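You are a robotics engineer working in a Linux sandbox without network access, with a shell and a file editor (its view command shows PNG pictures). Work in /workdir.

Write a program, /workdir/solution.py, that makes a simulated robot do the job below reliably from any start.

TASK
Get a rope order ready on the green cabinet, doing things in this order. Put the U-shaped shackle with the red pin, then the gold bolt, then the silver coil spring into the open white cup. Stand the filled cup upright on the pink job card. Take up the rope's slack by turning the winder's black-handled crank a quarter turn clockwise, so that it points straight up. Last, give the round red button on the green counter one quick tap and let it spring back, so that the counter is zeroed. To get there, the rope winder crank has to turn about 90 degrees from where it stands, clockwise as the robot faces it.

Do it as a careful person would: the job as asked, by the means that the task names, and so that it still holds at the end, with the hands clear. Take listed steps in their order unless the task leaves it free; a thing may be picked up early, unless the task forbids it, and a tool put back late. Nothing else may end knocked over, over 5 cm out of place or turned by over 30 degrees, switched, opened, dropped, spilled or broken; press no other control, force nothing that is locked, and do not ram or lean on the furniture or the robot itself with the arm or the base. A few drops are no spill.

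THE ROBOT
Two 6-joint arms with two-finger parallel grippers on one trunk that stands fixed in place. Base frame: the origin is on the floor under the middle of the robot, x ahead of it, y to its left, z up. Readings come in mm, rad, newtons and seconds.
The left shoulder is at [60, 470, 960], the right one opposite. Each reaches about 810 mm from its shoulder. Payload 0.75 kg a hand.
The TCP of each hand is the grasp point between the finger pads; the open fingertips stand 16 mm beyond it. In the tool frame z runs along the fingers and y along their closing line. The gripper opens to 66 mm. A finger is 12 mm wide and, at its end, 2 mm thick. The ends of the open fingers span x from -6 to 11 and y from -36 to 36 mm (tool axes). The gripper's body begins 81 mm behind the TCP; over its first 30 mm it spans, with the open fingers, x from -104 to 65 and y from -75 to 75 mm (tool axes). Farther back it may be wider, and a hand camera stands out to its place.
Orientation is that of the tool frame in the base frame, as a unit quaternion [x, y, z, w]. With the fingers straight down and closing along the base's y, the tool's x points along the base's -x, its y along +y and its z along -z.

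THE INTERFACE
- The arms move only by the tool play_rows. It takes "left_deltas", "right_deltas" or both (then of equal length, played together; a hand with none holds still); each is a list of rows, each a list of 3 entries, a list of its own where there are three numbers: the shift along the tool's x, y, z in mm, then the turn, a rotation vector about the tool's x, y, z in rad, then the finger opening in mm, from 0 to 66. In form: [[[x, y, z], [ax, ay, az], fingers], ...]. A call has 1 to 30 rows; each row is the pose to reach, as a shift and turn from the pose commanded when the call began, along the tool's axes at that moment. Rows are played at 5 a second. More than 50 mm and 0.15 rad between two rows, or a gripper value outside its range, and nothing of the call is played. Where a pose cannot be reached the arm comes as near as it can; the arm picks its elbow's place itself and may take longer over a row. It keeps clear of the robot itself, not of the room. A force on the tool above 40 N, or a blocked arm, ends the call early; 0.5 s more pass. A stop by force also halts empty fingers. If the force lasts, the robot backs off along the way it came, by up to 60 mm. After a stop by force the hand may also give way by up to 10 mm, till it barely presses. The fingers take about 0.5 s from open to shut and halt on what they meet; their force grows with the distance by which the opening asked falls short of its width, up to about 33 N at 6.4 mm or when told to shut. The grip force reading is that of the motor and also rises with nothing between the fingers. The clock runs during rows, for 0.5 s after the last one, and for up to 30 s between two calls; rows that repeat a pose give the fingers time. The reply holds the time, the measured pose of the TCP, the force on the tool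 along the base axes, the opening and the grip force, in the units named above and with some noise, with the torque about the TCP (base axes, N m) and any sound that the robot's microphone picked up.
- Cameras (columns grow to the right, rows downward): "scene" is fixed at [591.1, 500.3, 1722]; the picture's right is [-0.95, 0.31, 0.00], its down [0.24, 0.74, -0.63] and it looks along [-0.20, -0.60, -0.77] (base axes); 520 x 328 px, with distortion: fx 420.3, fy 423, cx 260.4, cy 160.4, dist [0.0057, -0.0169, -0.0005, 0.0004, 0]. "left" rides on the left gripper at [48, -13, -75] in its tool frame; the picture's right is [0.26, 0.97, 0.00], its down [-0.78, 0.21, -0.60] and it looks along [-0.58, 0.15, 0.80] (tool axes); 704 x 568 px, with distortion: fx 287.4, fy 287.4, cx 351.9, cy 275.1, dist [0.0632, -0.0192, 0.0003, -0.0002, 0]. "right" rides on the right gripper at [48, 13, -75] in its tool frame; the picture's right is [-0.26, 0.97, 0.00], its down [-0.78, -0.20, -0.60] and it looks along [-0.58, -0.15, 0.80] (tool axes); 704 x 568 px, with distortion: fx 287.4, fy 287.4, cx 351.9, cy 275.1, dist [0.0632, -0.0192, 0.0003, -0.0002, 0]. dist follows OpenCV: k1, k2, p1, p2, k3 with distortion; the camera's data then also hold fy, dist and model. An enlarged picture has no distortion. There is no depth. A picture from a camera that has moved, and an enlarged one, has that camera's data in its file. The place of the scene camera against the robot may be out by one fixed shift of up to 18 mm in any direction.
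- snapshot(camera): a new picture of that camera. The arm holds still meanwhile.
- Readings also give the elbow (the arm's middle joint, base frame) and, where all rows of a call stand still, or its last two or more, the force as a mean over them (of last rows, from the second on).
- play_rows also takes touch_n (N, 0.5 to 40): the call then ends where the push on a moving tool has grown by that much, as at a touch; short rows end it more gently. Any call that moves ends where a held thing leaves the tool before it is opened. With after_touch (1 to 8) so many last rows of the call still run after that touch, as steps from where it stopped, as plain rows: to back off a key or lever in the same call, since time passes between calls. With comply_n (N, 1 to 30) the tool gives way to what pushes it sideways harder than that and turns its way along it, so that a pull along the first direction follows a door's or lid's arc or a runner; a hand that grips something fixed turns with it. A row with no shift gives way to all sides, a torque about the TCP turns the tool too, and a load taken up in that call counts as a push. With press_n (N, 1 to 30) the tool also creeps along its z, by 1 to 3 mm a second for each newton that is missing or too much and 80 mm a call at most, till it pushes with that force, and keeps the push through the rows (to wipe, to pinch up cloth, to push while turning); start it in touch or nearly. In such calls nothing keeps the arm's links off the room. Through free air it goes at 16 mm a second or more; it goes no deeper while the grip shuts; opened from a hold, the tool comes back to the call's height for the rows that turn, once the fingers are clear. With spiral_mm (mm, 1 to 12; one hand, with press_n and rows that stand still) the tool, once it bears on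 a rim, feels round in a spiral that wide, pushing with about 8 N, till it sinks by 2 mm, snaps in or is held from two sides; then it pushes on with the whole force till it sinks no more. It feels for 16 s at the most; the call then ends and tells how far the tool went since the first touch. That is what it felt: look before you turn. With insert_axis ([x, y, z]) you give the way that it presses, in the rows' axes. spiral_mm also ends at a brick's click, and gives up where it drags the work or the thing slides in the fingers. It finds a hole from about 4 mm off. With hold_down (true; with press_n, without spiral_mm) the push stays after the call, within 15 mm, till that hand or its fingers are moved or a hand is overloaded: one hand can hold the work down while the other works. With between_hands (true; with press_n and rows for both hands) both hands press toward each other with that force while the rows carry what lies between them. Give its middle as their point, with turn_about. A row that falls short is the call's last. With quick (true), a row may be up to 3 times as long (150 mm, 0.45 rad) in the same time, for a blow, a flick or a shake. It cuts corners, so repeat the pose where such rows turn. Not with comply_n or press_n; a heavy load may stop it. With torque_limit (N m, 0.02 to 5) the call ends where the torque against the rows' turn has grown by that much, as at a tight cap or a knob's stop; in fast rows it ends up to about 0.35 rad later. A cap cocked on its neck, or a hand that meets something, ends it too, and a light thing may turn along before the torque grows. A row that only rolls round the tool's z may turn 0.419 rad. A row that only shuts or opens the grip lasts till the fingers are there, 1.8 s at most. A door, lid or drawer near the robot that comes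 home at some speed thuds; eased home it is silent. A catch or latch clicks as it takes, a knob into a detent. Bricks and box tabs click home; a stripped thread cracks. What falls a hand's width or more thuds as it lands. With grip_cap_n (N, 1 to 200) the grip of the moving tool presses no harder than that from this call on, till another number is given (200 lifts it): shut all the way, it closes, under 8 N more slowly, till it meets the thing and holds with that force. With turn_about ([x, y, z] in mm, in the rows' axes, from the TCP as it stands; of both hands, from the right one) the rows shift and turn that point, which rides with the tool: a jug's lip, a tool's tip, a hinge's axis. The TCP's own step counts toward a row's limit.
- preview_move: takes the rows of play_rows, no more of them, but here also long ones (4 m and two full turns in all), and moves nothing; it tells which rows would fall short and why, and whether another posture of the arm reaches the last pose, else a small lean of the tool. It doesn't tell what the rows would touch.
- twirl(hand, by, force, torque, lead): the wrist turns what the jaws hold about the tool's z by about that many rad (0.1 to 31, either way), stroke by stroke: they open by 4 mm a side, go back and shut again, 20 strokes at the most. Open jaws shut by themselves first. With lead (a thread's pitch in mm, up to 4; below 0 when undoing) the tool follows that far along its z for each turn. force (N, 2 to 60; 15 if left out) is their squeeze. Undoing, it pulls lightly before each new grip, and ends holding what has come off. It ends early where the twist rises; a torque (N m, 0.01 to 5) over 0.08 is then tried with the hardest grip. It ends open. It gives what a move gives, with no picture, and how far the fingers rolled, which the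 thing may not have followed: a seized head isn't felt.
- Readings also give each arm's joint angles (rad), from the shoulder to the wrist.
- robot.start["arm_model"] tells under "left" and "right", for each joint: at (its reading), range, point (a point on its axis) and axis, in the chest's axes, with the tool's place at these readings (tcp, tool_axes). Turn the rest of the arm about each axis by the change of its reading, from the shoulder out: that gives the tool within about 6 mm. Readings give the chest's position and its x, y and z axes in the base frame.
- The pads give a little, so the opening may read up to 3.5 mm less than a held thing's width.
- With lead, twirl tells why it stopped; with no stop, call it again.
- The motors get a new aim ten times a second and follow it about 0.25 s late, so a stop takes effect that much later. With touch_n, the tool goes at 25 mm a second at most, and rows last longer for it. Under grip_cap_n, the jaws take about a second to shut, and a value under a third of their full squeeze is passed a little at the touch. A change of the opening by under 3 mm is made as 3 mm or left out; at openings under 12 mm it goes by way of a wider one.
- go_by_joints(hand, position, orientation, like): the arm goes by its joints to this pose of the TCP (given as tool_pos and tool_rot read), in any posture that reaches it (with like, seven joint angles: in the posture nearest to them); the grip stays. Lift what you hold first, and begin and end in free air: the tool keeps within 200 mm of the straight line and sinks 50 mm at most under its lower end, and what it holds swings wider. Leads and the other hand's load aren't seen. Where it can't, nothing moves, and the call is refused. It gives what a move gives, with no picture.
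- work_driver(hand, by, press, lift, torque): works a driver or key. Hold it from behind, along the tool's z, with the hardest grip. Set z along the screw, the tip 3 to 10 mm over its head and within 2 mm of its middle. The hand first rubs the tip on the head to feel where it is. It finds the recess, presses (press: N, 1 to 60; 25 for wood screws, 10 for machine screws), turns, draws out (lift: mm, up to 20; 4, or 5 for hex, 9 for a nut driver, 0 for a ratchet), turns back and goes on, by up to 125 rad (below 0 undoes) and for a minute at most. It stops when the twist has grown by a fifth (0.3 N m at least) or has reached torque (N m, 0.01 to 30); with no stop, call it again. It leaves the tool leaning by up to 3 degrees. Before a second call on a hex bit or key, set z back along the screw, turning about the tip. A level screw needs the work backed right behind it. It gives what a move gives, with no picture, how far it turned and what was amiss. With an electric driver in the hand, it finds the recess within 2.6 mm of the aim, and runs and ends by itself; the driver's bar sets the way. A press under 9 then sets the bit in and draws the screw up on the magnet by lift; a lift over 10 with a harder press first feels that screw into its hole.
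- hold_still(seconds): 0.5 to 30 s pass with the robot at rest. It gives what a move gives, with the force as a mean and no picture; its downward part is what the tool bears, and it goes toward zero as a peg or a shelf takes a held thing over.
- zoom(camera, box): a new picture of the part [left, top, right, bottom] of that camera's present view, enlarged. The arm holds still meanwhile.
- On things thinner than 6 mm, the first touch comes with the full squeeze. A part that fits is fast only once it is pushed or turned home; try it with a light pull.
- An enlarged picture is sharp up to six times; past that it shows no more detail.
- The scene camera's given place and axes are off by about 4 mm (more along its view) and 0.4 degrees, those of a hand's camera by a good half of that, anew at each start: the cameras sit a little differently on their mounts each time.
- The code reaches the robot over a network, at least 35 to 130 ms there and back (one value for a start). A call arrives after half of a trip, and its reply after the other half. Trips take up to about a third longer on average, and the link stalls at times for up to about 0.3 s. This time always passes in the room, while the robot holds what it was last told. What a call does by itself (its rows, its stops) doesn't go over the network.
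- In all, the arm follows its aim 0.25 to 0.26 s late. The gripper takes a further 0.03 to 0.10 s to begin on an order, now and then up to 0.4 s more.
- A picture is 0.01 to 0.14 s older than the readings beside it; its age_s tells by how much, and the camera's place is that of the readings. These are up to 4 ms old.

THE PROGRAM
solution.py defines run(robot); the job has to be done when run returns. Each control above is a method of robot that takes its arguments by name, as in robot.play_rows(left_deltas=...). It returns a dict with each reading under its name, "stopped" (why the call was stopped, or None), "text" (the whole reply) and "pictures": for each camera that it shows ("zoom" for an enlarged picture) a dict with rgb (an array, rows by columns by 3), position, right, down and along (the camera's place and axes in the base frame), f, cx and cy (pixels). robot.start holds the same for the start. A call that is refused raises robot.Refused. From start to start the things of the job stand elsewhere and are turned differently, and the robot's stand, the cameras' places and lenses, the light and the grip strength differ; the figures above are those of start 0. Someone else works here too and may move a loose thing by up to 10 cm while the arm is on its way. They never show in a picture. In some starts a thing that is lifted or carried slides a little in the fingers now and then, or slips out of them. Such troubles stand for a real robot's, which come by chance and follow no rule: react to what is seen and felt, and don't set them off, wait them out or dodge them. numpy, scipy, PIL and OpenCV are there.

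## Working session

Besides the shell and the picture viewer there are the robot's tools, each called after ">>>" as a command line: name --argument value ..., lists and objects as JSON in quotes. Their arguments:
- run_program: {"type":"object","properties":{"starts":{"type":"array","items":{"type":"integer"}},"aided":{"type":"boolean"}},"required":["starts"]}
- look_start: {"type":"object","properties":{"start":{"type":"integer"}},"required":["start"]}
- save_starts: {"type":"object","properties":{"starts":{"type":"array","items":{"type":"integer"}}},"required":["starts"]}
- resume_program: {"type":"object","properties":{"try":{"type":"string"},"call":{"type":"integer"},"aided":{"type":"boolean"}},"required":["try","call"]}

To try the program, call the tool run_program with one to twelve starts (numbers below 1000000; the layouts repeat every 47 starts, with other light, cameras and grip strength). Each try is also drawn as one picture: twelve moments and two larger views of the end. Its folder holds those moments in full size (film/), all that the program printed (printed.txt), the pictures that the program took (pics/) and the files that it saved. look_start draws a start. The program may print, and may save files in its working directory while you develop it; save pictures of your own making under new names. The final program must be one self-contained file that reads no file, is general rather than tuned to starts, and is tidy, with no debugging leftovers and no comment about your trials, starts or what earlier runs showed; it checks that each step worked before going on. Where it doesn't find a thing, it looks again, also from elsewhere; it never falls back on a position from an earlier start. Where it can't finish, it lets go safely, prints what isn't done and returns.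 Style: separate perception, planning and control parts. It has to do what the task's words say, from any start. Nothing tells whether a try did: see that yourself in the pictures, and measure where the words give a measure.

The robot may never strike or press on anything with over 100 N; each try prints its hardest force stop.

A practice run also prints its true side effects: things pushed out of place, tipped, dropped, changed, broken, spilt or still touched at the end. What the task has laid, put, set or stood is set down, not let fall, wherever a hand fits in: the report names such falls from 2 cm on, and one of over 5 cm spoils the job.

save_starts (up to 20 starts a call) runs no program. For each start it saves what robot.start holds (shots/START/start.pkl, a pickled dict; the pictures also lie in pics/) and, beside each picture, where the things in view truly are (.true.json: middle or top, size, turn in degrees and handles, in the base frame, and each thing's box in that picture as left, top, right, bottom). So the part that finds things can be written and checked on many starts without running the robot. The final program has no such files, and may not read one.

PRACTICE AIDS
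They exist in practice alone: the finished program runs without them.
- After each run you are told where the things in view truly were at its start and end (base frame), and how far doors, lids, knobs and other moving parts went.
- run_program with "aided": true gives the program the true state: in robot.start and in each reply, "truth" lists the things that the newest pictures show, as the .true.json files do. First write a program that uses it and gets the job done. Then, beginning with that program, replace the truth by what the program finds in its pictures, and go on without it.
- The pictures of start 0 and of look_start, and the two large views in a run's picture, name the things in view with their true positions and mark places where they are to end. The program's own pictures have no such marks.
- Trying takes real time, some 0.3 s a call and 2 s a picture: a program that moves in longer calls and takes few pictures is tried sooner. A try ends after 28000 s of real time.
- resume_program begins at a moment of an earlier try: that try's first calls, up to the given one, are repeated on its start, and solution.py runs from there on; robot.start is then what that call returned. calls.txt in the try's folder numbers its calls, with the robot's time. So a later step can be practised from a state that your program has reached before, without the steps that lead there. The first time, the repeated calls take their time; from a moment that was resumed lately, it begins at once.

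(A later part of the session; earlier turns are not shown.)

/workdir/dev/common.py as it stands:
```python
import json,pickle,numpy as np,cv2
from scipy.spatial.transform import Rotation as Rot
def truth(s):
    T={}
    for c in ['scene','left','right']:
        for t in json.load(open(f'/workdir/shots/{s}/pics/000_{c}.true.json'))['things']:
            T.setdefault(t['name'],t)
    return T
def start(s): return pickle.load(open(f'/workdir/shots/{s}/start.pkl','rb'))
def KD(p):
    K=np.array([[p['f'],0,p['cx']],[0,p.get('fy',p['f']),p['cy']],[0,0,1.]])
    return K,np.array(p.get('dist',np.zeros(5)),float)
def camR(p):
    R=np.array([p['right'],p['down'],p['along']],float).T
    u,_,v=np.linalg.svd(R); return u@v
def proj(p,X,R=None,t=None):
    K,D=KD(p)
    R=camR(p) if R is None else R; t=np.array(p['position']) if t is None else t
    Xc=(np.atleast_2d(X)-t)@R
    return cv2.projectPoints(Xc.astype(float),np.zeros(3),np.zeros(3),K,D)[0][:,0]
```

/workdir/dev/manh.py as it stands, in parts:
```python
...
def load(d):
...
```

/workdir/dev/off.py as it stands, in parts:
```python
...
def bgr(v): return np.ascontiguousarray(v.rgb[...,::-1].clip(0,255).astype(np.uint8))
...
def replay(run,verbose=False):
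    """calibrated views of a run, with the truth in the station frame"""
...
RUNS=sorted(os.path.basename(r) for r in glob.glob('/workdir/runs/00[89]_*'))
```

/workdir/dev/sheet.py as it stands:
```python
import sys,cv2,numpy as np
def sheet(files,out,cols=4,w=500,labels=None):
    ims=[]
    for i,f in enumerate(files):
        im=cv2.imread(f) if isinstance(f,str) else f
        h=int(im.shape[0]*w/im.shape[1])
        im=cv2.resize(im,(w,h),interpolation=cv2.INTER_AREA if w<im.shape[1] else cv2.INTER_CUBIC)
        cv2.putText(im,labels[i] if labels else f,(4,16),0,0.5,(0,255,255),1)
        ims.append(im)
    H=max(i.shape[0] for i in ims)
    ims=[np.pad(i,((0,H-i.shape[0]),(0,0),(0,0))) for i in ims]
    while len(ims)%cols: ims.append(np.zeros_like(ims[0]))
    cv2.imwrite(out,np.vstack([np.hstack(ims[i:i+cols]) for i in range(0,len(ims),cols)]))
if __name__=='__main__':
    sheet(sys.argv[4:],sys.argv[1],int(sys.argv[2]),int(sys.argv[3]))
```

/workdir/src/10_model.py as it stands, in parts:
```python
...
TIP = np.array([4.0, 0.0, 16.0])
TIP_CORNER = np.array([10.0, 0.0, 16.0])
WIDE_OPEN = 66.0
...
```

```bash
cd /workdir; cat src/20_calib.py
```

```text
# ======================================================================================
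# Perception: pictures, and where the cameras truly are
# ======================================================================================
class View:
    """An undistorted picture with the pose of its camera."""
    TABLE_HUE = np.array([-0.04, -0.20])

    def __init__(self, picture):
        self.f, self.centre = picture['f'], np.array([picture['cx'], picture['cy']])
        lens = np.array([[self.f, 0, picture['cx']], [0, picture.get('fy', self.f), picture['cy']], [0, 0, 1]])
        ideal = np.array([[self.f, 0, picture['cx']], [0, self.f, picture['cy']], [0, 0, 1]])
        raw = np.ascontiguousarray(picture['rgb'][..., :3], np.uint8)
        self.size = raw.shape[1::-1]
        maps = cv2.initUndistortRectifyMap(lens, np.array(picture.get('dist', np.zeros(5)), float), None,
                                           ideal, self.size, cv2.CV_32FC1)
        self.rgb = cv2.remap(raw, *maps, cv2.INTER_LINEAR, borderMode=cv2.BORDER_REPLICATE).astype(np.float32)
        self.valid = (maps[0] > 1) & (maps[0] < self.size[0] - 2) & (maps[1] > 1) & (maps[1] < self.size[1] - 2)
        self.pos = np.array(picture['position'], float)
        self.rot = Rotation.from_matrix(np.array([picture[k] for k in ('right', 'down', 'along')]).T).as_matrix()
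        self.tint = None

    def project(self, points):
        """Pixels of points (..., 3); those behind the camera land far outside the picture."""
        local = (points - self.pos) @ self.rot
        return np.clip(local[..., :2] / np.maximum(local[..., 2:], 0.5) * self.f + self.centre, -2e4, 2e4)

    def rays(self, pixels):
        flat = (pixels - self.centre) / self.f
        return unit(np.concatenate([flat, np.ones(flat.shape[:-1] + (1,))], -1)) @ self.rot.T

    def sample(self, image, pixels):
        """Values of an image at pixels (rows, columns, 2), zero outside it."""
        return cv2.remap(image.astype(np.float32, copy=False), pixels.astype(np.float32), None, cv2.INTER_LINEAR)

    def cover(self, bodies, margin):
        """Mask of the pixels that convex bodies, each given by its corners, hide."""
        mask = np.zeros(self.valid.shape, np.uint8)
        for corners in bodies:
            depth = (corners - self.pos) @ self.rot[:, 2] - 5
            front, back = depth > 0, depth <= 0
            if front.any():
                share = (depth[front, None] / (depth[front, None] - depth[back]))[..., None]
                cut = corners[front, None] + share * (corners[back] - corners[front, None])
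                pixels = self.project(np.vstack([corners[front], cut.reshape(-1, 3)]))
                cv2.fillConvexPoly(mask, cv2.convexHull(pixels.astype(np.int32)), 1)
        return cv2.dilate(mask, np.ones((2 * margin + 1,) * 2, np.uint8)) > 0

    def hide_fingers(self, pos, rot, opening):
        bodies = [np.vstack([finger_corners(a, side, opening), finger_corners(b, side, opening)]) @ rot.T + pos
                  for side in (1, -1) for a, b in zip(FINGER, FINGER[1:])]
        self.valid &= ~self.cover(bodies, 14)

    def balance(self, region):
        """Set tint: each pixel's log red/green, log blue/green and log brightness against the cabinet's top."""
        log = np.log(cv2.GaussianBlur(self.rgb, (0, 0), 0.8) + 4)
        tint = np.dstack([log[..., 0] - log[..., 1], log[..., 2] - log[..., 1], log[..., 1]])
        some = tint[region & self.valid][::5]
        some = some[some[:, 2] > np.log(70)]
        table = np.r_[self.TABLE_HUE, np.log(165)]
        for width in (0.13, 0.09, 0.06, 0.04):
            near = some[norm(some[:, :2] - table[:2]) < width]
            if len(near) > 50:
                table = np.median(near, 0)
        self.tint = (tint - table).astype(np.float32)

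    def table_green(self):
        red, blue, light = np.moveaxis(self.tint, -1, 0)
        return (np.hypot(red / 0.07, blue / 0.09) < 1) & (light > -0.9) & (light < 0.4)


def squared_up(view, covariance):
    """The camera's true axes, and their covariance, from lines: furniture and walls run along the base axes."""
    grey = cv2.cvtColor(view.rgb, cv2.COLOR_RGB2GRAY).astype(np.uint8)
    found = cv2.createLineSegmentDetector(cv2.LSD_REFINE_STD, 0.8, 0.6, 1.0).detect(grey)[0]
    ends = np.zeros((0, 2, 2)) if found is None else found.reshape(-1, 2, 2).astype(float)
    ends = ends[norm(ends[:, 1] - ends[:, 0]) > 18]
    if not len(ends):
        return view.rot, np.eye(3)
    red, green, blue = np.moveaxis(view.rgb, -1, 0)
    card = ndimage.binary_dilation((red > 1.2 * green) & (blue > green) & (red > 110), iterations=5)
    along = ends[:, :1] + np.linspace(0, 1, 9)[:, None] * (ends[:, 1:] - ends[:, :1])
    ends = ends[view.sample(view.valid & ~card, along).mean(1) > 0.7]
    rays, length = view.rays(ends), norm(ends[:, 1] - ends[:, 0])
    normals, sigma = unit(np.cross(rays[:, 0], rays[:, 1])), np.hypot(0.5 / length, 0.002)
    levers = np.sqrt(np.maximum(1 - unit(rays.sum(1)) ** 2, 0.03))

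    whitened = grid(*[np.linspace(-3, 3, 19)] * 3)
    turns, blur = whitened @ np.linalg.cholesky(covariance).T, np.sqrt(np.trace(covariance) / 3) / 5
    score = -2 * (whitened ** 2).sum(1)
    for normal, lever, width, votes in zip(normals, levers, np.hypot(sigma, blur), np.sqrt(length)):
        score += votes * np.exp(-0.5 * (np.abs((normal + np.cross(turns, normal)) / lever).min(1) / width) ** 2)

    turn, each = from_rotvec(turns[score.argmax()]), np.arange(len(normals))
    for slack in (1, 0.6, 0.3, 0.15, 0, 0, 0):
        turned = normals @ turn.T
        axis = np.abs(turned / levers).argmin(1)
        angle, rows = (turned / levers)[each, axis], np.cross(turned, np.eye(3)[axis]) / levers[each, axis, None]
        width = np.hypot(sigma, slack * blur)
        weight = 1 / width ** 2 / (1 + (angle / (2 * width)) ** 2) ** 2
        information = rows.T @ (weight[:, None] * rows) + np.eye(3) * 10
        turn = from_rotvec(-np.linalg.solve(information + np.linalg.inv(covariance), rows.T @ (weight * angle))) @ turn
    return turn @ view.rot, np.linalg.inv(information)


# Borders of the cabinet's green top: axis across, place, side where the green is, extent, what stands there.
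BORDERS = [
    (1, CABINET.low[1], 1, (-165, 215), None),
    (1, CABINET.high[1], -1, (-165, 215), None),
    (0, CABINET.high[0], -1, (-435, 315), None),
    (0, PLATE.low[0], -1, (-98, 268), PLATE),
    (1, FLANGES.low[1], -1, (-17, 157), FLANGES),
    (1, FLANGES.high[1], 1, (-17, 157), FLANGES),
]


def strongest_steps(view, pixels, across, inside, usable, reach):
    """For each pixel, how far along `across` the nearest sharp step into the mask `inside` lies (nan: none)."""
    offsets = np.arange(-60, 61)
    strips = pixels[:, None] + offsets[:, None] * across[:, None]
    ahead, behind = [ndimage.correlate1d(view.sample(inside, strips), k / k.sum(), mode='nearest')
                     for k in (1.0 * (np.arange(-8, 9) > 3), 1.0 * (np.arange(-6, 7) < 0))]
    step = norm(ndimage.gaussian_filter1d(view.sample(view.rgb, strips), 1.0, axis=1, order=1))
    good = ((step == ndimage.maximum_filter1d(step, 7)) & (step > 3) & (ahead > 0.75) & (behind < 0.25)
            & (ndimage.minimum_filter1d(view.sample(usable, strips), 15) > 0.99) & (np.abs(offsets) < reach[:, None]))
    best = np.where(good, np.abs(offsets), 99).argmin(1).clip(1, len(offsets) - 2)
    each = np.arange(len(pixels))
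    before, top, after = (step[each, best + k] for k in (-1, 0, 1))
    place = offsets[best] + 0.5 * (before - after) / np.minimum(before - 2 * top + after, -1e-6)
    return np.where(good[each, best], place, np.nan)


def border_marks(view, doubt):
    """Marks on the borders of the top, sought within `doubt` mm of where they should show.

    A mark is a point and a direction of a known line, and a pixel at which that line is seen.
    """
    green = view.table_green().astype(np.float32)
    usable = (view.valid & ~view.cover([s.outline() for s in WINDER], 6)).astype(np.float32)
    marks = []
    for axis, place, side, extent, solid in BORDERS:
        from_green = (view.pos[axis] - place) * side > 0
        points = np.zeros((int(np.ptp(extent) / 3), 3))
        points[:, axis], points[:, 1 - axis] = place, np.linspace(*extent, len(points))
        points[:, 2] = TOP if from_green or not solid else solid.high[2]
        way = np.cross(np.eye(3)[axis] * side, Z)
        points = points[(view.sample(usable, view.project(points)[None])[0] > 0.99) & (norm(points - view.pos) < 560)]
        if len(points) < 12 or not (from_green or solid):
            continue
        pixels = view.project(points)
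        along = unit(view.project(points + way) - pixels)
        across = np.c_[along[:, 1], -along[:, 0]]
        scale = view.f / ((points - view.pos) @ view.rot[:, 2])
        found = strongest_steps(view, pixels, across, green, usable, 3 + doubt * scale) / scale
        agree = np.abs(found[:, None] - found) < 1.2
        run = (pixels - pixels[0]) @ along[0]
        chosen = agree[agree.sum(1).argmax()]
        for _ in range(3):
            if chosen.sum() >= 12:
                line = np.polyval(np.polyfit(run[chosen], (found * scale)[chosen], 1), run)
                chosen = np.abs(found * scale - line) < 1.0
        if chosen.sum() >= max(12, 0.5 * np.isfinite(found).sum()):
            ends = np.flatnonzero(chosen)[[chosen.sum() // 6, -1 - chosen.sum() // 6]]
            marks += [(points[i], way, pixels[i] + line[i] * across[i]) for i in ends]
    return marks


def button_marks(view, doubt):
    """Marks through the red button, if it shows whole."""
    body = Rod(BUTTON, BUTTON + 12 * X, 8)
    if (body.middle - view.pos) @ view.rot[:, 2] < 50 or view.pos[0] > BUTTON[0] - 30:
        return []
    expected = cv2.moments(cv2.convexHull(view.project(body.outline()).astype(np.float32)))
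    centre = np.array([expected['m10'], expected['m01']]) / expected['m00']
    _, labels, stats, centres = cv2.connectedComponentsWithStats((view.tint[..., 0] > 0.55).astype(np.uint8))
    edge = np.unique(labels[ndimage.binary_dilation(~view.valid, iterations=2)])
    for label in np.argsort(norm(centres - centre)):
        near = norm(centres[label] - centre) < (doubt + 3) * view.f / norm(body.middle - view.pos)
        if near and label not in edge and 0.75 < stats[label, cv2.CC_STAT_AREA] / expected['m00'] < 1.3:
            pixel = view.project(body.middle) + centres[label] - centre
            return [(body.middle, Y, pixel), (body.middle, Z, pixel)]
    return []


def fingertip_marks(view, pos, rot, opening):
    """Marks through the corners of the fingertips, in the tool frame; the tool is at pos, rot for the view."""
    marks, dark = [], np.log(view.rgb.max(2) + 20)
    for side in (1, -1):
        outline = np.array([TIP_CORNER, TIP_CORNER - 12 * X, TIP_CORNER + [7, 15, -36]]) + opening / 2 * Y
        outline[:, 1] *= side
        corner, *edges = view.project(outline @ rot.T + pos)
        first, second = unit(np.array(edges) - corner)
        share = grid(*[np.arange(-12, 13)] * 2)[:, ::-1] @ np.linalg.inv([first, second])
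        wedge = 1 / (1 + np.exp(2 * share.min(1).reshape(25, 25).astype(np.float32)))
        left, top = corner.astype(int) - 34
        match = cv2.matchTemplate(dark[top:top + 69, left:left + 69], wedge, cv2.TM_CCOEFF_NORMED)
        match = cv2.resize(match, None, fx=5, fy=5, interpolation=cv2.INTER_CUBIC)
        _, best, _, place = cv2.minMaxLoc(match)
        if best > 0.93:
            pixel = (np.array(place) - 2) / 5 + [left + 12, top + 12]
            marks += [(outline[0], X, pixel), (outline[0], Y, pixel)]
    return marks


def find_station(views):
    """Rough place of the station in the base frame, from the outline of the green top, and a score."""
    cell = 5.0
    xs, ys = np.arange(0, 1000, cell), np.arange(-950, 800, cell)
    cells = grid(xs, ys, [TOP]).reshape(len(xs), len(ys), 3)
    tx, ty = np.arange(-170, 261, cell), np.arange(-480, 361, cell)
    places = grid(tx, ty, [TOP]).reshape(len(tx), len(ty), 3)
    free = (CABINET.distance(places) <= 0) & (FLANGES.distance(places) > 0)
    template = np.where(free, np.exp(-ndimage.distance_transform_edt(free) * cell / 25), -1.5).astype(np.float32)
    score = 0
    for view in views:
        pixels = view.project(cells)
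        view.balance(view.cover([grid((200, 800), (-700, 550), [TOP])], 0))
        green = view.sample(view.table_green() & view.valid, pixels)
        score = score + cv2.matchTemplate(green, template, cv2.TM_CCORR)
    i, j = np.unravel_index(score.argmax(), score.shape)
    return np.array([xs[i] - tx[0], ys[j] - ty[0], 0.0]), score.max()


class Calibration:
    """Turns an arm's readings into true poses in the station frame, learning from every picture.

    Unknowns: six joint offsets, the shift to the station frame, the camera's shift and turn on its mount.
    """
    SPREAD = np.r_[np.radians([0.8, 0.4, 0.4, 3, 3, 3]), 15, 15, 4, 2.5, 2.5, 2.5, np.radians([0.25] * 3)]

    def __init__(self, kin, q, view):
        self.kin = kin
        pos, rot = kin.forward(q)
        self.mount = (rot.T @ (view.pos - pos), rot.T @ view.rot)
        self.start_at(np.zeros(3))

    def start_at(self, station):
        self.expected = np.r_[np.zeros(6), -station, np.zeros(6)]
        self.state, self.covariance = self.expected.copy(), np.diag(self.SPREAD ** 2)
        self.postures, self.axes, self.marks = [], [], []

    def links(self, q):
        elbow, wrist, pos, rot = self.kin.links(q + self.state[:6])
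        return elbow + self.state[6:9], wrist + self.state[6:9], pos + self.state[6:9], rot

    def tool(self, q):
        return self.links(q)[2:]

    def joints(self, pos, rot):
        """The readings at which the tool truly has this pose."""
        return self.kin.inverse(pos - self.state[6:9], rot) - self.state[:6]

    def camera(self, q, states):
        """Camera poses (states, postures, ...). The tool frame stands in as one more, last posture."""
        pos, rot = self.kin.forward(q + states[:, None, :6])
        pos = np.concatenate([pos + states[:, None, 6:9], np.zeros_like(pos[:, :1])], 1)
        rot = np.concatenate([rot, np.broadcast_to(np.eye(3), rot[:, :1].shape)], 1)
        return (pos + np.einsum('spij,sj->spi', rot, self.mount[0] + states[:, 9:12]),
                rot @ (from_rotvec(states[:, 12:]) @ self.mount[1])[:, None])

    def nudged(self):
        """The state, and then the state with each unknown changed a little."""
        return self.state + np.vstack([np.zeros_like(self.SPREAD), np.diag(self.SPREAD) * 1e-4])

    def place(self, view):
        """Give a view its camera's pose; returns the covariance of the camera's shift and turn."""
        pos, rot = (a[:, 0] for a in self.camera(view.q[None], self.nudged()))
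        view.pos, view.rot = pos[0], rot[0]
        rows = np.c_[pos[1:] - pos[0], to_rotvec(rot[1:] @ rot[0].T)].T / self.SPREAD * 1e4
        return rows @ self.covariance @ rows.T

    def view(self, picture, opening):
        """Learn from a picture of this arm's camera, and return it as a view in the station frame."""
        view = View(picture)
        rot = view.rot @ self.mount[1].T
        pos = view.pos - rot @ self.mount[0]
        view.q = self.kin.inverse(pos, rot)
        view.hide_fingers(pos, rot, opening)
        if opening > 60:
            self.add_marks(view, -1, fingertip_marks(view, pos, rot, opening))
        covariance = self.place(view)[3:, 3:] + np.eye(3) * np.radians(0.5) ** 2
        axes, covariance = squared_up(view, covariance)
        self.postures.append(view.q)
        self.axes.append((axes, np.linalg.cholesky(np.linalg.inv(covariance + np.eye(3) * np.radians(0.12) ** 2)).T))
        self.solve()
        doubt = 6 + 3 * np.sqrt(np.linalg.eigvalsh(self.place(view)[:3, :3])[-1])
        view.balance(view.cover([CABINET.outline()[1::2]], 0))
        view.marks = border_marks(view, doubt) + button_marks(view, doubt)
        self.add_marks(view, len(self.postures) - 1, view.marks)
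        self.solve()
        view.doubt = np.sqrt(np.linalg.eigvalsh(self.place(view)[:3, :3])[-1])
        return view

    def add_marks(self, view, posture, marks):
        for point, way, pixel in marks:
            sigma = 1.5 / view.f if posture < 0 else np.hypot(0.6 / view.f, 0.8 / norm(point - view.pos))
            self.marks.append((posture, point, way, view.rays(pixel) @ view.rot, sigma))

    def misfits(self, states):
        """How far all that was seen is from what these states predict, in standard deviations."""
        pos, rot = self.camera(np.array(self.postures), states)
        axes, whiten = map(np.array, zip(*self.axes))
        turns = to_rotvec((axes @ np.swapaxes(rot[:, :-1], -1, -2)).reshape(-1, 3, 3)).reshape(len(states), -1, 3)
        misfits = np.einsum('pij,spj->spi', whiten, turns).reshape(len(states), -1)
        if not self.marks:
            return misfits
        posture, point, way, ray, sigma = map(np.array, zip(*self.marks))
        normal = unit(np.cross(point - pos[:, posture], way))
        return np.c_[misfits, np.einsum('smi,smij,mj->sm', normal, rot[:, posture], ray) / sigma]

    def solve(self):
        for tolerance in (30, 15, 8, 5, 3, 2.5, 2.5):
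            misfits = self.misfits(self.nudged())
            rows, weight = (misfits[1:] - misfits[0]).T * 1e4, 1 / (1 + (misfits[0] / tolerance) ** 2) ** 2
            covariance = np.linalg.inv(rows.T @ (weight[:, None] * rows) + np.eye(len(self.state)))
            pull = rows.T @ (weight * misfits[0]) + (self.state - self.expected) / self.SPREAD
            self.state = self.state - self.SPREAD * (covariance @ pull)
        self.covariance = covariance * np.outer(self.SPREAD, self.SPREAD)
```

```bash
cd /workdir; cat src/30_plan.py src/40_control.py
```

```text
# ======================================================================================
# Planning
# ======================================================================================
DOWN = np.diag([-1.0, 1.0, -1.0])
# Balls (x, y, z, radius) round the gripper's body in the tool frame, with some room to spare.
BODY = np.array([(0, y, -90, 28) for y in range(-60, 61, 20)]
                + [(-88, 0, -117, 38), (-52, 0, -117, 38), (52, 0, -84, 28), (25, 0, -100, 30)]
                + [(0, 0, z, 44) for z in (-130, -165, -200)], float)


def tool_axes(yaw, pitch=0.0, roll=0.0, spin=0.0):
    """Fingers down, leaning by pitch toward yaw and by roll to its left, and spun about their own axis."""
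    return about(2, yaw) @ about(0, roll) @ about(1, -np.asarray(pitch)) @ about(2, spin) @ DOWN


def finger_points(opening):
    """Points on the surface of both fingers in the tool frame."""
    sections = np.stack([np.interp([-16, -11, -5, 3, 12, 22, 34, 48, 64], -FINGER[:, 0], c) for c in FINGER.T], 1)
    points = []
    for section, side in itertools.product(sections, (1, -1)):
        corners = finger_corners(section, side, opening)
        points += [corners, (corners[:2] + corners[2:]) / 2]
    return np.vstack(points)


class Planner:
    """Reach and clearance of one arm among the given solids. A load is a set of balls in the tool frame."""

    def __init__(self, calibration, solids, load=np.zeros((0, 4))):
        self.calibration, self.solids, self.load = calibration, solids, load
        kin = calibration.kin
        self.shoulder = kin.shoulder + calibration.state[6:9]
        self.low = np.maximum(kin.low + 0.12, [-1.9, -1.2, 0.42, -2.2, 0.25, -2.9])
        self.high = np.minimum(kin.high - 0.10, [1.9, 1.2, 2.75, 2.2, 2.2, 2.9])

    def joints(self, pos, rot):
        return self.calibration.joints(pos, rot)

    def bearing(self, point):
        offset = point - self.shoulder
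        return np.arctan2(offset[1], offset[0])

    def in_reach(self, q):
        return ((q > self.low) & (q < self.high)).all(-1)

    def strain(self, q):
        """A cost that grows near the ends of the joints, the straight elbow and the straight wrist."""
        near = np.maximum(1 - np.minimum(q - self.low, self.high - q) / [0.3, 0.2, 0.45, 0.9, 0.4, 0.4], 0)
        return (near ** 2).sum(-1)

    def clearance(self, q, opening, on_top=False):
        """Least distance to anything for joint angles (n, 6); on_top lets fingers and load touch the top."""
        elbow, wrist, pos, rot = self.calibration.links(q)
        points = finger_points(opening)
        balls = np.vstack([np.c_[points, np.zeros(len(points))], self.load, BODY])
        arm = [wrist + share * (elbow - wrist) for share in np.linspace(0.15, 1, 7)]
        centres = np.concatenate([np.einsum('nij,kj->nki', rot, balls[:, :3]) + pos[:, None], np.stack(arm, 1)], 1)
        radii = np.r_[balls[:, 3], np.full(len(arm), 48.0)]
        gaps = CABINET.distance(centres) - radii
        if on_top:
            gaps[:, :len(points) + len(self.load)] = np.inf
        for solid in self.solids:
            gaps = np.minimum(gaps, solid.distance(centres) - radii)
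        return gaps.min(1)

    def choose(self, stages, cost, opening, wanted, least, on_top=False):
        """Index of the best of n candidates, each with joint angles for some stages (stages, n, 6).

        Clearance under `wanted` costs extra and under `least` rules a candidate out. Gives (None, inf) for none.
        """
        cost = np.where(self.in_reach(stages).all(0), cost + self.strain(stages).max(0), np.inf)
        order = np.argsort(cost)[:np.isfinite(cost).sum()]
        best = (None, np.inf)
        for batch in np.array_split(order, len(order) // 40 + 1):
            if not len(batch) or cost[batch[0]] >= best[1]:
                break
            gap = np.min([self.clearance(q[batch], opening, on_top) for q in stages], 0)
            total = np.where(gap >= least, cost[batch] + 3 * np.maximum(1 - gap / wanted, 0) ** 2, np.inf)
            if total.min() < best[1]:
                best = (batch[total.argmin()], total.min())
        return best

    def sweep(self, *corners):
        """Joint angles in small steps along straight joint-space lines."""
        path = [corners[0][None]]
        for a, b in zip(corners, corners[1:]):
            steps = int(np.abs((b - a) * [3, 3, 2, 1, 1, 1]).max() / 0.08) + 1
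            path.append(np.linspace(a, b, steps + 1)[1:])
        return np.vstack(path)

    def line(self, start, pos, rot):
        """Joint angles that take the tool from joint angles `start` straight to a pose."""
        here, axes = self.calibration.tool(start)
        turn = to_rotvec(rot @ axes.T)
        share = np.linspace(0, 1, int(max(norm(pos - here) / 8, norm(turn) / 0.04)) + 2)[:, None]
        return self.joints(here + share * (pos - here), from_rotvec(share * turn) @ axes)

    def route(self, start, goal, opening):
        """The shortest clear way between two postures, lifting and drawing back as needed, or None."""
        def escapes(q):
            pos, rot = self.calibration.tool(q)
            back = -heading(self.bearing(pos))
            shifts = np.array([up * Z + out * back for up in (0, 30, 70, 130, 200) for out in (0, 60, 130, 220)])
            postures = self.joints(pos + shifts, rot)
            return [q] + list(postures[1:][self.in_reach(postures[1:])])

        def length(corners):
            return norm(np.diff(self.calibration.tool(np.array(corners))[0], axis=0)).sum()

        ends = self.clearance(np.array([start, goal]), opening)
        ways = sorted(([start, a, b, goal] for a in escapes(start) for b in escapes(goal)), key=length)
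        for margin in (25, 12, 4):
            for corners in ways[:150]:
                path = self.sweep(*corners)
                pos = self.calibration.tool(path)[0]
                needed = np.minimum(np.minimum(ends[0] + 0.2 * norm(pos - pos[0]), ends[1] + 0.2 * norm(pos - pos[-1]))
                                    - 3, margin)
                if (self.clearance(path, opening) >= needed).all():
                    return path
        return None

    def look_at(self, target, distance, now, opening, pitch=0.15, side=0.0):
        """A posture that points the fingers at a target from about this far, or None."""
        yaw, lean, spin, far = grid(self.bearing(target) + np.radians(np.arange(-60, 61, 15)),
                                    np.radians(np.arange(-8, 75, 8)), np.radians([-30, 0, 30]),
                                    distance * np.array([0.85, 1, 1.25, 1.6, 2.1])).T
        rot = tool_axes(yaw, lean, spin=spin)
        q = self.joints(target - far[:, None] * rot[..., 2], rot)
        cost = (2 * (lean - pitch) ** 2 + (yaw - self.bearing(target) - side) ** 2 + spin ** 2
                + 2 * np.log(far / distance) ** 2 + 0.02 * ((q - now) ** 2).sum(1))
        index, _ = self.choose(q[None], cost, opening, 40, 22)
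        return None if index is None else q[index]

    def rest_near(self, place, opening):
        """A posture with the hand drawn in and hanging as near to a place as it can, or None."""
        yaw, out, z = grid(np.radians(np.arange(-60, 81, 10)), [200, 240, 280, 330], [1110, 1150]).T
        pos = at_height(self.shoulder, 0) + out[:, None] * heading(yaw) + z[:, None] * Z
        q = self.joints(pos, tool_axes(yaw))
        index, _ = self.choose(q[None], (norm(pos - place) / 150) ** 2, opening, 50, 25)
        return None if index is None else q[index]


# ======================================================================================
# Control
# ======================================================================================
class Trouble(Exception):
    """A step did not go as planned."""


class Arm:
    """One arm. Its joints stick, so commands lead the wanted angles by the lag that the joints show."""

    def __init__(self, robot, side):
        self.robot, self.side = robot, side
        self.kin = Kinematics(robot.start['arm_model'][side], np.array(robot.start['chest position']))
        self.read(robot.start)
        self.calibration = Calibration(self.kin, self.q, View(robot.start['pictures'][side]))
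        self.command = self.kin.forward(self.q)
        self.command_known = False
        self.opening = WIDE_OPEN
        self.way = np.ones(6, int)
        self.learnt_lag = np.zeros((2, 6))

    def read(self, reply):
        self.reply = reply
        self.q = self.kin.angles(reply[self.side + '_joint angles'])
        self.width = reply[self.side + '_grip_width']

    def pose(self):
        return self.calibration.tool(self.q)

    def lag(self, q, way):
        """Reading minus command for joints that last moved back (way 0) or forward (way 1)."""
        weight = 1.44 * np.sin(q[1] + self.kin.bend) + 2.33 * np.sin(q[1] + q[2])
        usual = np.radians([[0.15, max(weight - 1.2, 0.5), 0.9, 0.2, 0.3, 0.15], [-0.1, -0.05, 0.0, -0.1, -0.25, -0.1]])
        return (usual + self.learnt_lag)[way, range(6)]

    def commands(self, path):
        """Commanded joint angles that make the readings follow a path."""
        turning_point, commands = self.q, []
        for q in path:
            step = q - turning_point
            moves = np.where(self.way == 1, (step > 0) | (step < -0.002), (step < 0) | (step > 0.002))
            self.way = np.where(moves, step > 0, self.way).astype(int)
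            turning_point = np.where(moves, q, turning_point)
            commands.append(turning_point - self.lag(q, self.way))
        return np.array(commands)

    def poses(self, commands, speed):
        """Poses along commanded joint angles, one a row, at this speed in mm/s."""
        corners = np.vstack([self.kin.inverse(*self.command), commands])
        pos, rot = self.kin.forward(corners)
        turns = norm(to_rotvec(rot[1:] @ np.swapaxes(rot[:-1], 1, 2)))
        rows = np.r_[0, np.cumsum(np.maximum(norm(np.diff(pos, axis=0)), 330 * turns) * 5 / speed + 1e-6)]
        marks = np.linspace(0, rows[-1], int(np.ceil(rows[-1])) + 1)[1:]
        return list(zip(*self.kin.forward(np.stack([np.interp(marks, rows, c) for c in corners.T], 1))))

    def play(self, poses, **options):
        """Play commanded poses; returns why the arm stopped early, or None."""
        for first in range(0, len(poses), 30):
            part, (pos, rot) = poses[first:first + 30], self.command
            rows = [[(rot.T @ (p - pos)).tolist(), to_rotvec(rot.T @ r).tolist(), float(self.opening)] for p, r in part]
            self.read(self.robot.play_rows(**{self.side + '_deltas': rows}, **options))
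            if self.reply['stopped']:
                self.command, self.command_known = self.kin.forward(self.q), False
                return self.reply['stopped']
            self.command = part[-1]
        return None

    def take_bearings(self):
        """After a stop the commanded pose is not told, so set it afresh. For free air only."""
        if not self.command_known:
            pos, rot = self.kin.forward(self.q - self.lag(self.q, self.way))
            self.read(self.robot.go_by_joints(hand=self.side, position=pos.tolist(),
                                              orientation=Rotation.from_matrix(rot).as_quat().tolist(),
                                              like=self.reply[self.side + '_joint angles']))
            self.command, self.command_known = (pos, rot), True

    def follow(self, path, speed=200, free=True, **options):
        """Move along joint angles. Moves through free air also refine the lag."""
        start = self.q
        commands = self.commands(path)
        stopped = self.play(self.poses(commands, speed), **options)
        if free and not stopped:
            surprise = self.q - commands[-1] - self.lag(self.q, self.way)
            moved = np.abs(self.q - start) > 0.004
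            self.learnt_lag[self.way, range(6)] += 0.6 * moved * np.clip(surprise, -0.012, 0.012)
        return stopped

    def settle(self, q, tolerance=1.5, tries=3):
        """Correct the arm till its readings are at these joint angles; returns the TCP's remaining miss."""
        for attempt in range(tries + 1):
            miss = self.kin.forward(self.q)[0] - self.kin.forward(q)[0]
            if norm(miss) < tolerance or attempt == tries:
                return miss
            self.follow([q], 60)

    def grip(self, opening, rows=2):
        self.opening = opening
        self.play([self.command] * rows)

    def look(self):
        """Take a picture, and learn the arm's true pose from it."""
        self.play([self.command])
        return self.calibration.view(self.robot.snapshot(camera=self.side)['pictures'][self.side], self.width)
```

```bash
cd /workdir; cat dev/build.sh dev/hook.py dev/off.py dev/x_survey.py dev/t7.py dev/t8.py; ls; ls runs 2>/dev/null | head -50
```

```text
#!/bin/bash
# build.sh [experiment file] : sources + hook;  build.sh final : sources only
cd /workdir
if [ "$1" = final ]; then cat src/*.py > solution.py; else cat src/*.py $1 dev/hook.py > solution.py; fi
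python3 -m py_compile solution.py

# ---- development hook
import pickle as _pk, traceback as _tb
_LOG=[]
class _Proxy:
    def __init__(s,r): s._r=r; s.start=r.start; s.Refused=r.Refused; s.n=0
    def __getattr__(s,name):
        f=getattr(s._r,name)
        def g(**k):
            r=f(**k); s.n+=1
            _LOG.append((s.n,name,k,{a:({c:{x:y for x,y in p.items() if x!='rgb'} for c,p in b.items()} if a=='pictures' else b) for a,b in r.items()}))
            if r.get('stopped'): print('   [call %d stopped: %s]'%(s.n,r['stopped'][:90]))
            for line in r.get('text','').split('\n'):
                if any(w in line.lower() for w in ('sound','heard','click','thud','left the')) : print('   [call %d: %s]'%(s.n,line[:150]))
            return r
        return g
_run=run
def run(robot):
    np.set_printoptions(precision=1,suppress=True,linewidth=170)
    _LOG.append((0,'start',{},{a:({c:{x:y for x,y in p.items() if x!='rgb'} for c,p in b.items()} if a=='pictures' else b) for a,b in robot.start.items()}))
    try: _run(_Proxy(robot))
    finally: _pk.dump(_LOG,open('log.pkl','wb'))
import sys,glob,os,json,pickle,types
import numpy as np,cv2
from common import truth,start
from sheet import sheet
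S=types.ModuleType('S'); sys.modules['S']=S
exec(compile(''.join(open(f).read() for f in sorted(glob.glob('/workdir/src/*.py'))),'S','exec'),S.__dict__)
np.set_printoptions(precision=2,suppress=True,linewidth=190)
def pic(f):
    p=json.load(open(f[:-4]+'.json')); p['rgb']=cv2.imread(f)[...,::-1]; return p
def bgr(v): return np.ascontiguousarray(v.rgb[...,::-1].clip(0,255).astype(np.uint8))
def draw_model(v,im=None):
    im=bgr(v) if im is None else im
    pts=np.vstack([np.linspace(*[np.r_[(pl,e) if ax==0 else (e,pl),880] for e in ex],90) for ax,pl,sd,ex,so in S.BORDERS])
    for m in v.marks: cv2.circle(im,tuple(m[2].astype(int)),7,(255,0,255),2)
    for u in v.project(pts): cv2.circle(im,tuple((u*8).astype(int)),8,(0,0,255),-1,cv2.LINE_AA,3)
    for s in S.WINDER:
        m=v.cover([s.outline()],0).astype(np.uint8)
        cv2.drawContours(im,cv2.findContours(m,cv2.RETR_LIST,cv2.CHAIN_APPROX_SIMPLE)[0],-1,(255,255,0),1)
    return im
def replay(run,verbose=False):
    """calibrated views of a run, with the truth in the station frame"""
    d='/workdir/runs/'+run; L=pickle.load(open(d+'/log.pkl','rb')); st=L[0][3]; s=int(run.split('start')[1].split('_')[0])
    T=dict(truth(s%47))
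    for n,name,k,r in L:
        for t in r.get('truth',[]) or []: T.setdefault(t['name'],t)
    pv=np.array(T['rope winder crank']['pivot'])*[1,1,0]; C={}
    for h in ('left','right'):
        k=S.Kinematics(st['arm_model'][h],np.array(st['chest position'])); p=dict(st['pictures'][h]); p['rgb']=cv2.imread(f'{d}/pics/000_{h}.png')[...,::-1]
        C[h]=S.Calibration(k,k.angles(st[h+'_joint angles']),S.View(p)); C[h].start_at(pv+[8,-10,0])
    F=sorted((f for f in glob.glob(d+'/pics/*.png') if not os.path.basename(f).startswith('000')),key=lambda f:int(os.path.basename(f).split('_')[0])); V=[]; last=st; i=0
    for n,name,k,r in L[1:]:
        if 'time' in r: last=r
        if name in('snapshot','zoom'):
            h=k['camera']; f=F[i]; i+=1
            if h=='scene' or name=='zoom': continue
            p=dict(r['pictures'][h]); p['rgb']=cv2.imread(f)[...,::-1]
            old=C[h].state.copy(); v=C[h].view(p,last[h+'_grip_width']); pp,pr=(a[0,0] for a in C[h].camera(v.q[None],old[None])); v.name=run[4:]+'/'+os.path.basename(f)[:-4]; v.h=h; v.n=n; v.last=last; V.append(v)
            if verbose: print(v.name,'innov',v.pos-pp,np.degrees(S.to_rotvec(v.rot@pr.T)),len(v.marks),'%.1f'%v.doubt)
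    return V,{n:(np.array(t['centre'])-pv,t.get('yaw')) for n,t in T.items()},C,pv
RUNS=sorted(os.path.basename(r) for r in glob.glob('/workdir/runs/00[89]_*'))
def run(robot):
    T={t['name']:t for t in robot.start['truth']}
    arms={h:Arm(robot,h) for h in ('left','right')}
    pv=np.array(T['rope winder crank']['pivot'])*[1,1,0]
    for a in arms.values(): a.calibration.start_at(pv+[8,-10,0]); a.take_bearings()
    fixed=[FLANGES,PLATE]+WINDER+SURROUNDINGS+[Rod((-82,70,1050),(0,70,1050),12),Rod((-5,0,1050),(-5,70,1050),10),Box((-170,220),(-440,-100),(880,955))]
    L,R=arms['left'],arms['right']
    def go(a,q):
        path=None if q is None else Planner(a.calibration,fixed).route(a.q,q,66)
        if path is None: print('no way',q is None); return False
        a.follow(path); return True
    def look(a,t,d,**k):
        if go(a,Planner(a.calibration,fixed).look_at(np.array(t,float),d,a.q,66,**k)): a.look()
    if L.pose()[0][1]<250: go(L,Planner(L.calibration,fixed).rest_near(np.array([-220,340,1130]),66)); L.look()
    look(R,(-70,-300,880),260,pitch=0.1)
    look(R,(110,-330,880),280,pitch=0.5,side=-0.3)
    look(R,(100,-200,880),280,pitch=0.5,side=0.2)
    look(R,(-70,-100,880),240,pitch=0.25,side=0.3)
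    for t in R.reply['truth']: T.setdefault(t['name'],t)
    for n in ('shackle','hex bolt','coil spring','stain cup','index card'):
        if n in T: look(R,np.array(T[n]['centre'])-pv,170 if n in('stain cup','index card') else 115)
    go(R,Planner(R.calibration,fixed).rest_near(np.array([-220,-380,1130]),66))
    look(L,(-20,220,880),230,pitch=0.4)
    look(L,(-45,70,1050),120,pitch=0.8)
    look(L,BUTTON,110,pitch=0.9)
    look(L,(-20,30,1070),160,pitch=1.1,side=0.5)
from off import *
out=[];lab=[]
for run in RUNS:
    V,T,C,pv=replay(run)
    print(run,*[f"{h} dq {np.degrees(c.state[:6]).round(1)} c {(c.state[6:9]+pv).round(1)} m {c.state[9:12].round(1)}" for h,c in C.items()])
    R=[v for v in V if v.h=='right']
    for n,i,z in (('shackle',4,885),('hex bolt',5,888),('coil spring',6,890),('coil spring',3,890)):
        v=R[i]; c=T[n][0]; a=np.arange(55,-55,-0.5); P=S.grid(a+c[0],a+c[1],[z]).reshape(len(a),len(a),3)
        im=v.sample(v.rgb,v.project(P))[...,::-1].astype(np.uint8).copy(); cv2.drawMarker(im,(110,110),(0,255,0),0,12); out.append(im); lab.append(run[9:]+' %d'%T[n][1])
sheet(out,'../view/a.png',8,220,lab)
from off import *
out=[];lab=[]
for run in sys.argv[2:]:
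    V,T,C,pv=replay(run,True)
    for v in V:
        if v.h==sys.argv[1]: out.append(draw_model(v)); lab.append(v.name)
sheet(out[:9],'../view/a.png',3,600,lab)
__pycache__
dev
pics
runs
shots
solution.py
src
start0
view
004_start0
005_start0
005_start3
005_start6
006_start0
007_start0
008_start1
008_start16
008_start40
009_start14
009_start21
009_start26
009_start30
009_start37
009_start4
009_start46
009_start9
```

```bash
cd /workdir; sed -i 's/TIP_CORNER = np.array(\[10.0, 0.0, 16.0\])/TIP_CORNER = np.array([8.6, 0.5, 16.0])/' src/10_model.py; cd dev; time python3 t7.py
```

```text
008_start1 left dq [0. 0. 0. 0. 0. 0.] c [-8. 10.  0.] m [0. 0. 0.] right dq [-0.2 -0.  -0.2  0.6 -0.8 -0.9] c [-6.   0.4 -0.1] m [-0.3  3.1 -2. ]
008_start16 left dq [0. 0. 0. 0. 0. 0.] c [-8. 10.  0.] m [0. 0. 0.] right dq [-0.3  0.1  0.   0.7  0.4 -2.1] c [ 0.8 -0.5  1.2] m [-0.5 -0.8 -1.1]
008_start40 left dq [0. 0. 0. 0. 0. 0.] c [-8. 10.  0.] m [0. 0. 0.] right dq [-1.2  0.  -0.3  3.2 -1.7 -1.5] c [-8.4 -1.  -1.6] m [-0.   1.3 -0.3]
009_start14 left dq [ 0.7 -0.1 -0.  -2.5 -1.4  2.3] c [-3.9  0.4 -1.8] m [-0.4 -0.8  1.2] right dq [-0.  -0.2  0.  -0.4 -2.3  1.5] c [-8.5  1.5 -0.4] m [-0.3 -0.4  0.3]
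009_start21 left dq [-0.1 -0.1 -0.1  0.7 -1.6  0.1] c [-7.2 -1.3 -0.9] m [ 2.1  0.  -4.2] right dq [ 0.4 -0.   0.1 -1.6 -0.6 -2.4] c [-2.2  0.9  0.9] m [ 2.8 -2.2  0.1]
009_start26 left dq [ 0.8  0.  -0.  -2.4 -2.4  2.5] c [-7.6  3.1 -0.7] m [-3.3 -1.5  2.5] right dq [ 0.5  0.1 -0.  -2.7 -0.1  0. ] c [-3.4  4.6  0.3] m [ 0.5 -0.3 -0.9]
009_start30 left dq [-0.9  0.1 -0.4  3.1  0.1 -1.6] c [-2.2 -3.4 -2.5] m [-0.   0.5 -0.7] right dq [ 1.4  0.2 -0.1 -5.3 -0.2  2.6] c [-2.7  5.5 -0.5] m [ 3.6  0.2 -0.1]
009_start37 left dq [ 0.4 -0.1 -0.  -1.4  0.7  0.2] c [ 1.3  1.9 -0.4] m [ 4.3 -2.3 -1.7] right dq [ 0.1  0.1  0.  -0.1 -1.7 -0.6] c [-5.6 -0.8  1.1] m [-3.   2.7 -3.3]
009_start4 left dq [ 0.5  0.1  0.1 -2.  -0.8 -2.6] c [-3.1  2.4  1.4] m [ 0.9  4.  -4.5] right dq [-1.4 -0.1 -0.1  3.5 -1.4  1.5] c [-5.1 -0.9  0.1] m [-1.5 -2.5  1.2]
009_start46 left dq [-0.7 -0.1 -0.   2.3  0.   1.1] c [-0.9 -2.5 -1.7] m [ 0.6  1.2 -4.2] right dq [ 0.2 -0.   0.1 -0.6  2.   0.4] c [ 5.6  1.8 -0.7] m [-1.2 -3.1  2.2]
009_start9 left dq [-0.4 -0.1 -0.2  0.  -1.5 -4.5] c [-6.8  3.  -0.4] m [ 1.8  0.2 -1.1] right dq [-0.   0.3 -0.3 -0.5 -2.2 -0.8] c [-9.1  1.8  2. ] m [ 3.1  2.6 -1.7]
real	0m20.979s
user	0m20.308s
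sys	0m0.612s
```

View /workdir/view/a.png

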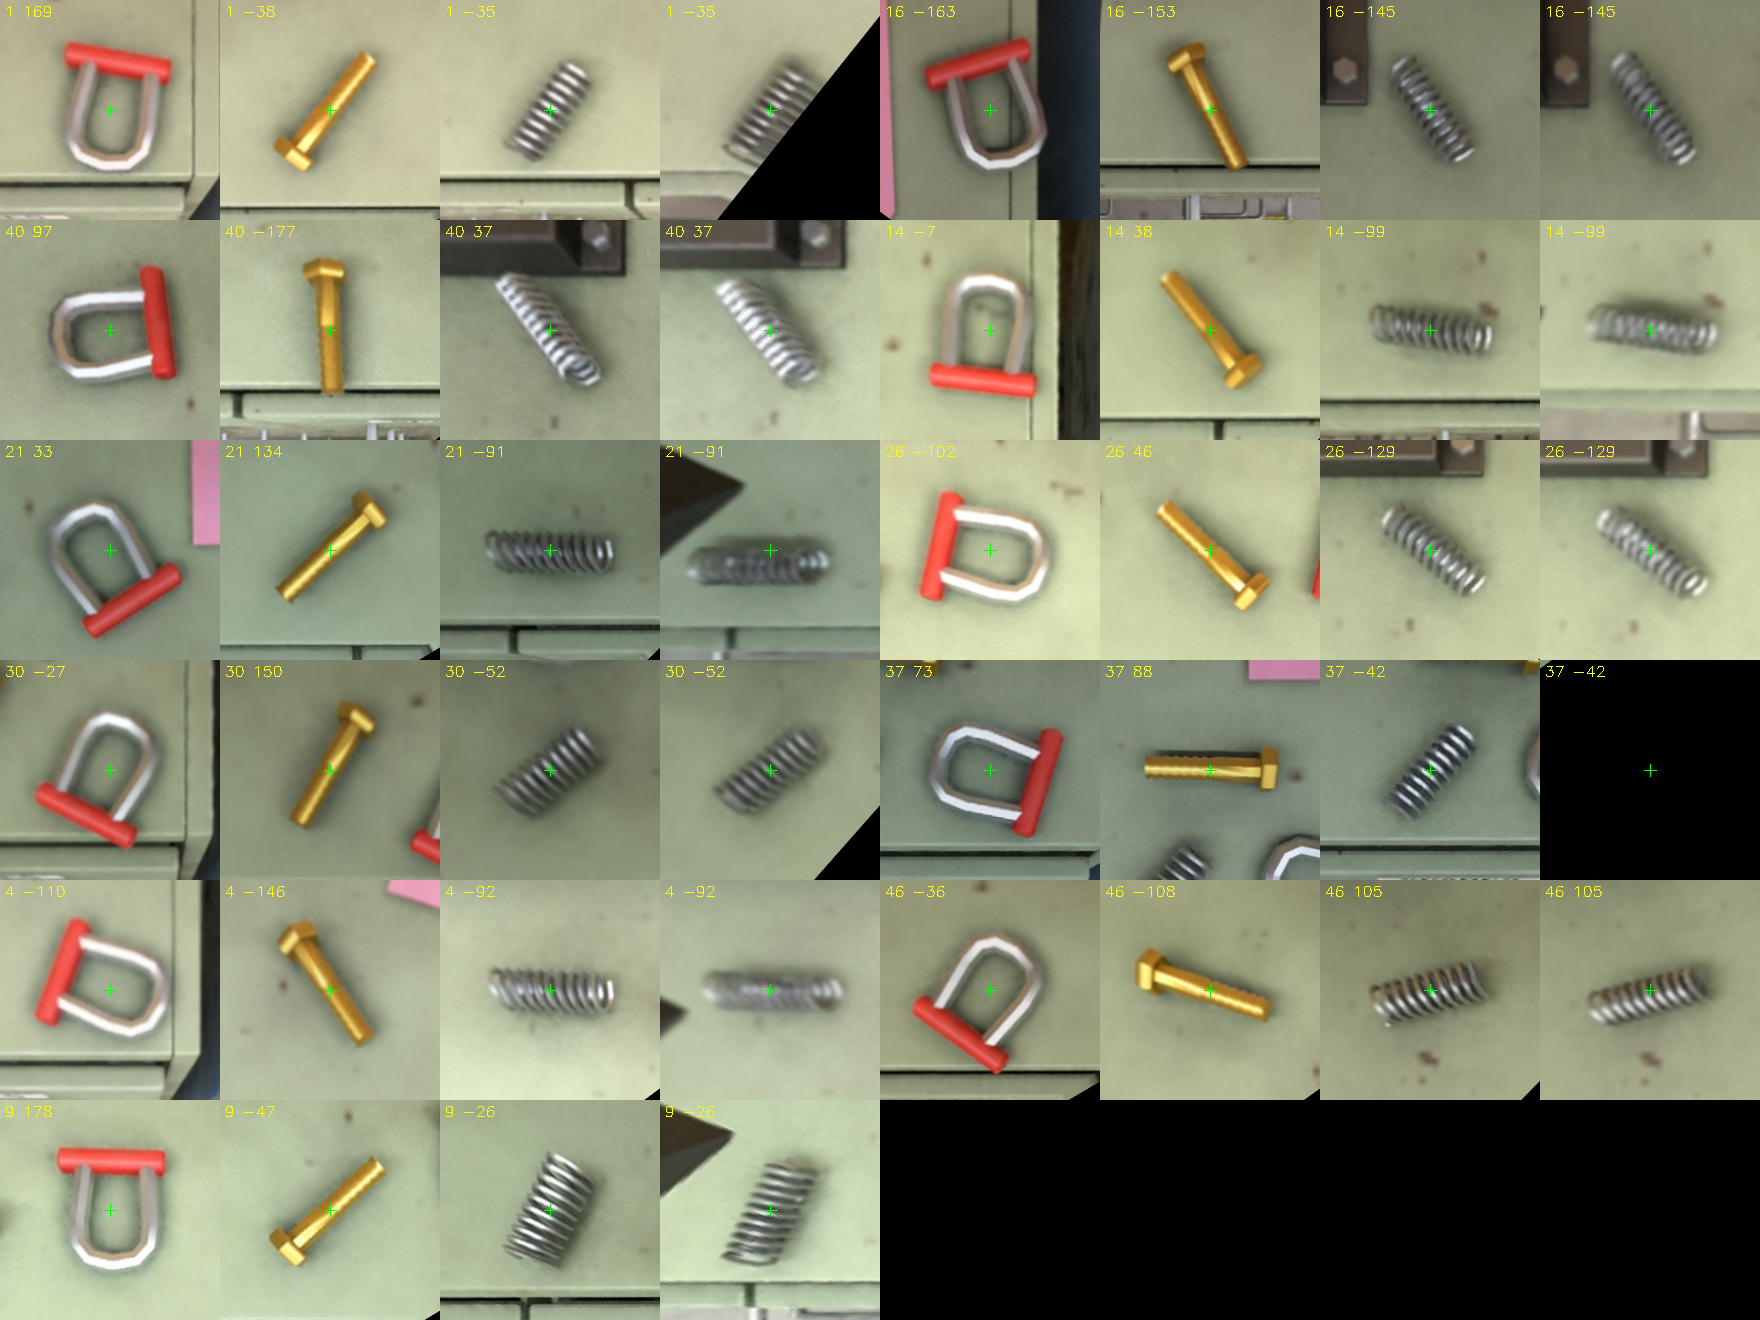

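View /workdir/start0/pics/000_scene.png

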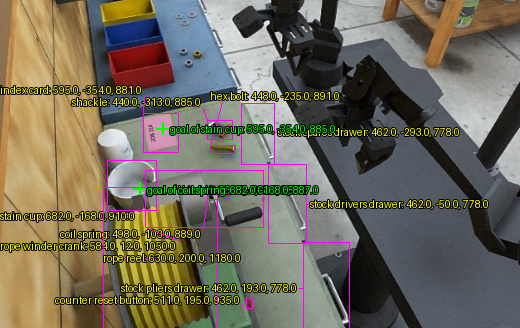

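```bash
cd /workdir/dev; cat > cache.py <<'E'
from off import *
D={}
for run in RUNS:
    V,T,C,pv=replay(run)
    for v in V: v.rgb=v.rgb.astype(np.uint8); v.tint=v.tint.astype(np.float16)
    pickle.dump((V,T,pv),open('/tmp/c_%s.pkl'%run,'wb'))
E
python3 cache.py
cat >> off.py <<'E'
def cached(run):
    V,T,pv=pickle.load(open('/tmp/c_%s.pkl'%run,'rb'))
    for v in V: v.rgb=v.rgb.astype(np.float32); v.tint=v.tint.astype(np.float32)
    return V,T,pv
E
cat > t12.py <<'E'
from off import *
out=[];lab=[]
for run in RUNS:
    V,T,pv=cached(run)
    R=[v for v in V if v.h=='right']
    out.append(bgr(R[int(sys.argv[1])])); lab.append(run)
sheet(out,'../view/a.png',4,480,lab)
E
python3 t12.py 7
```

```text
(no output)
```

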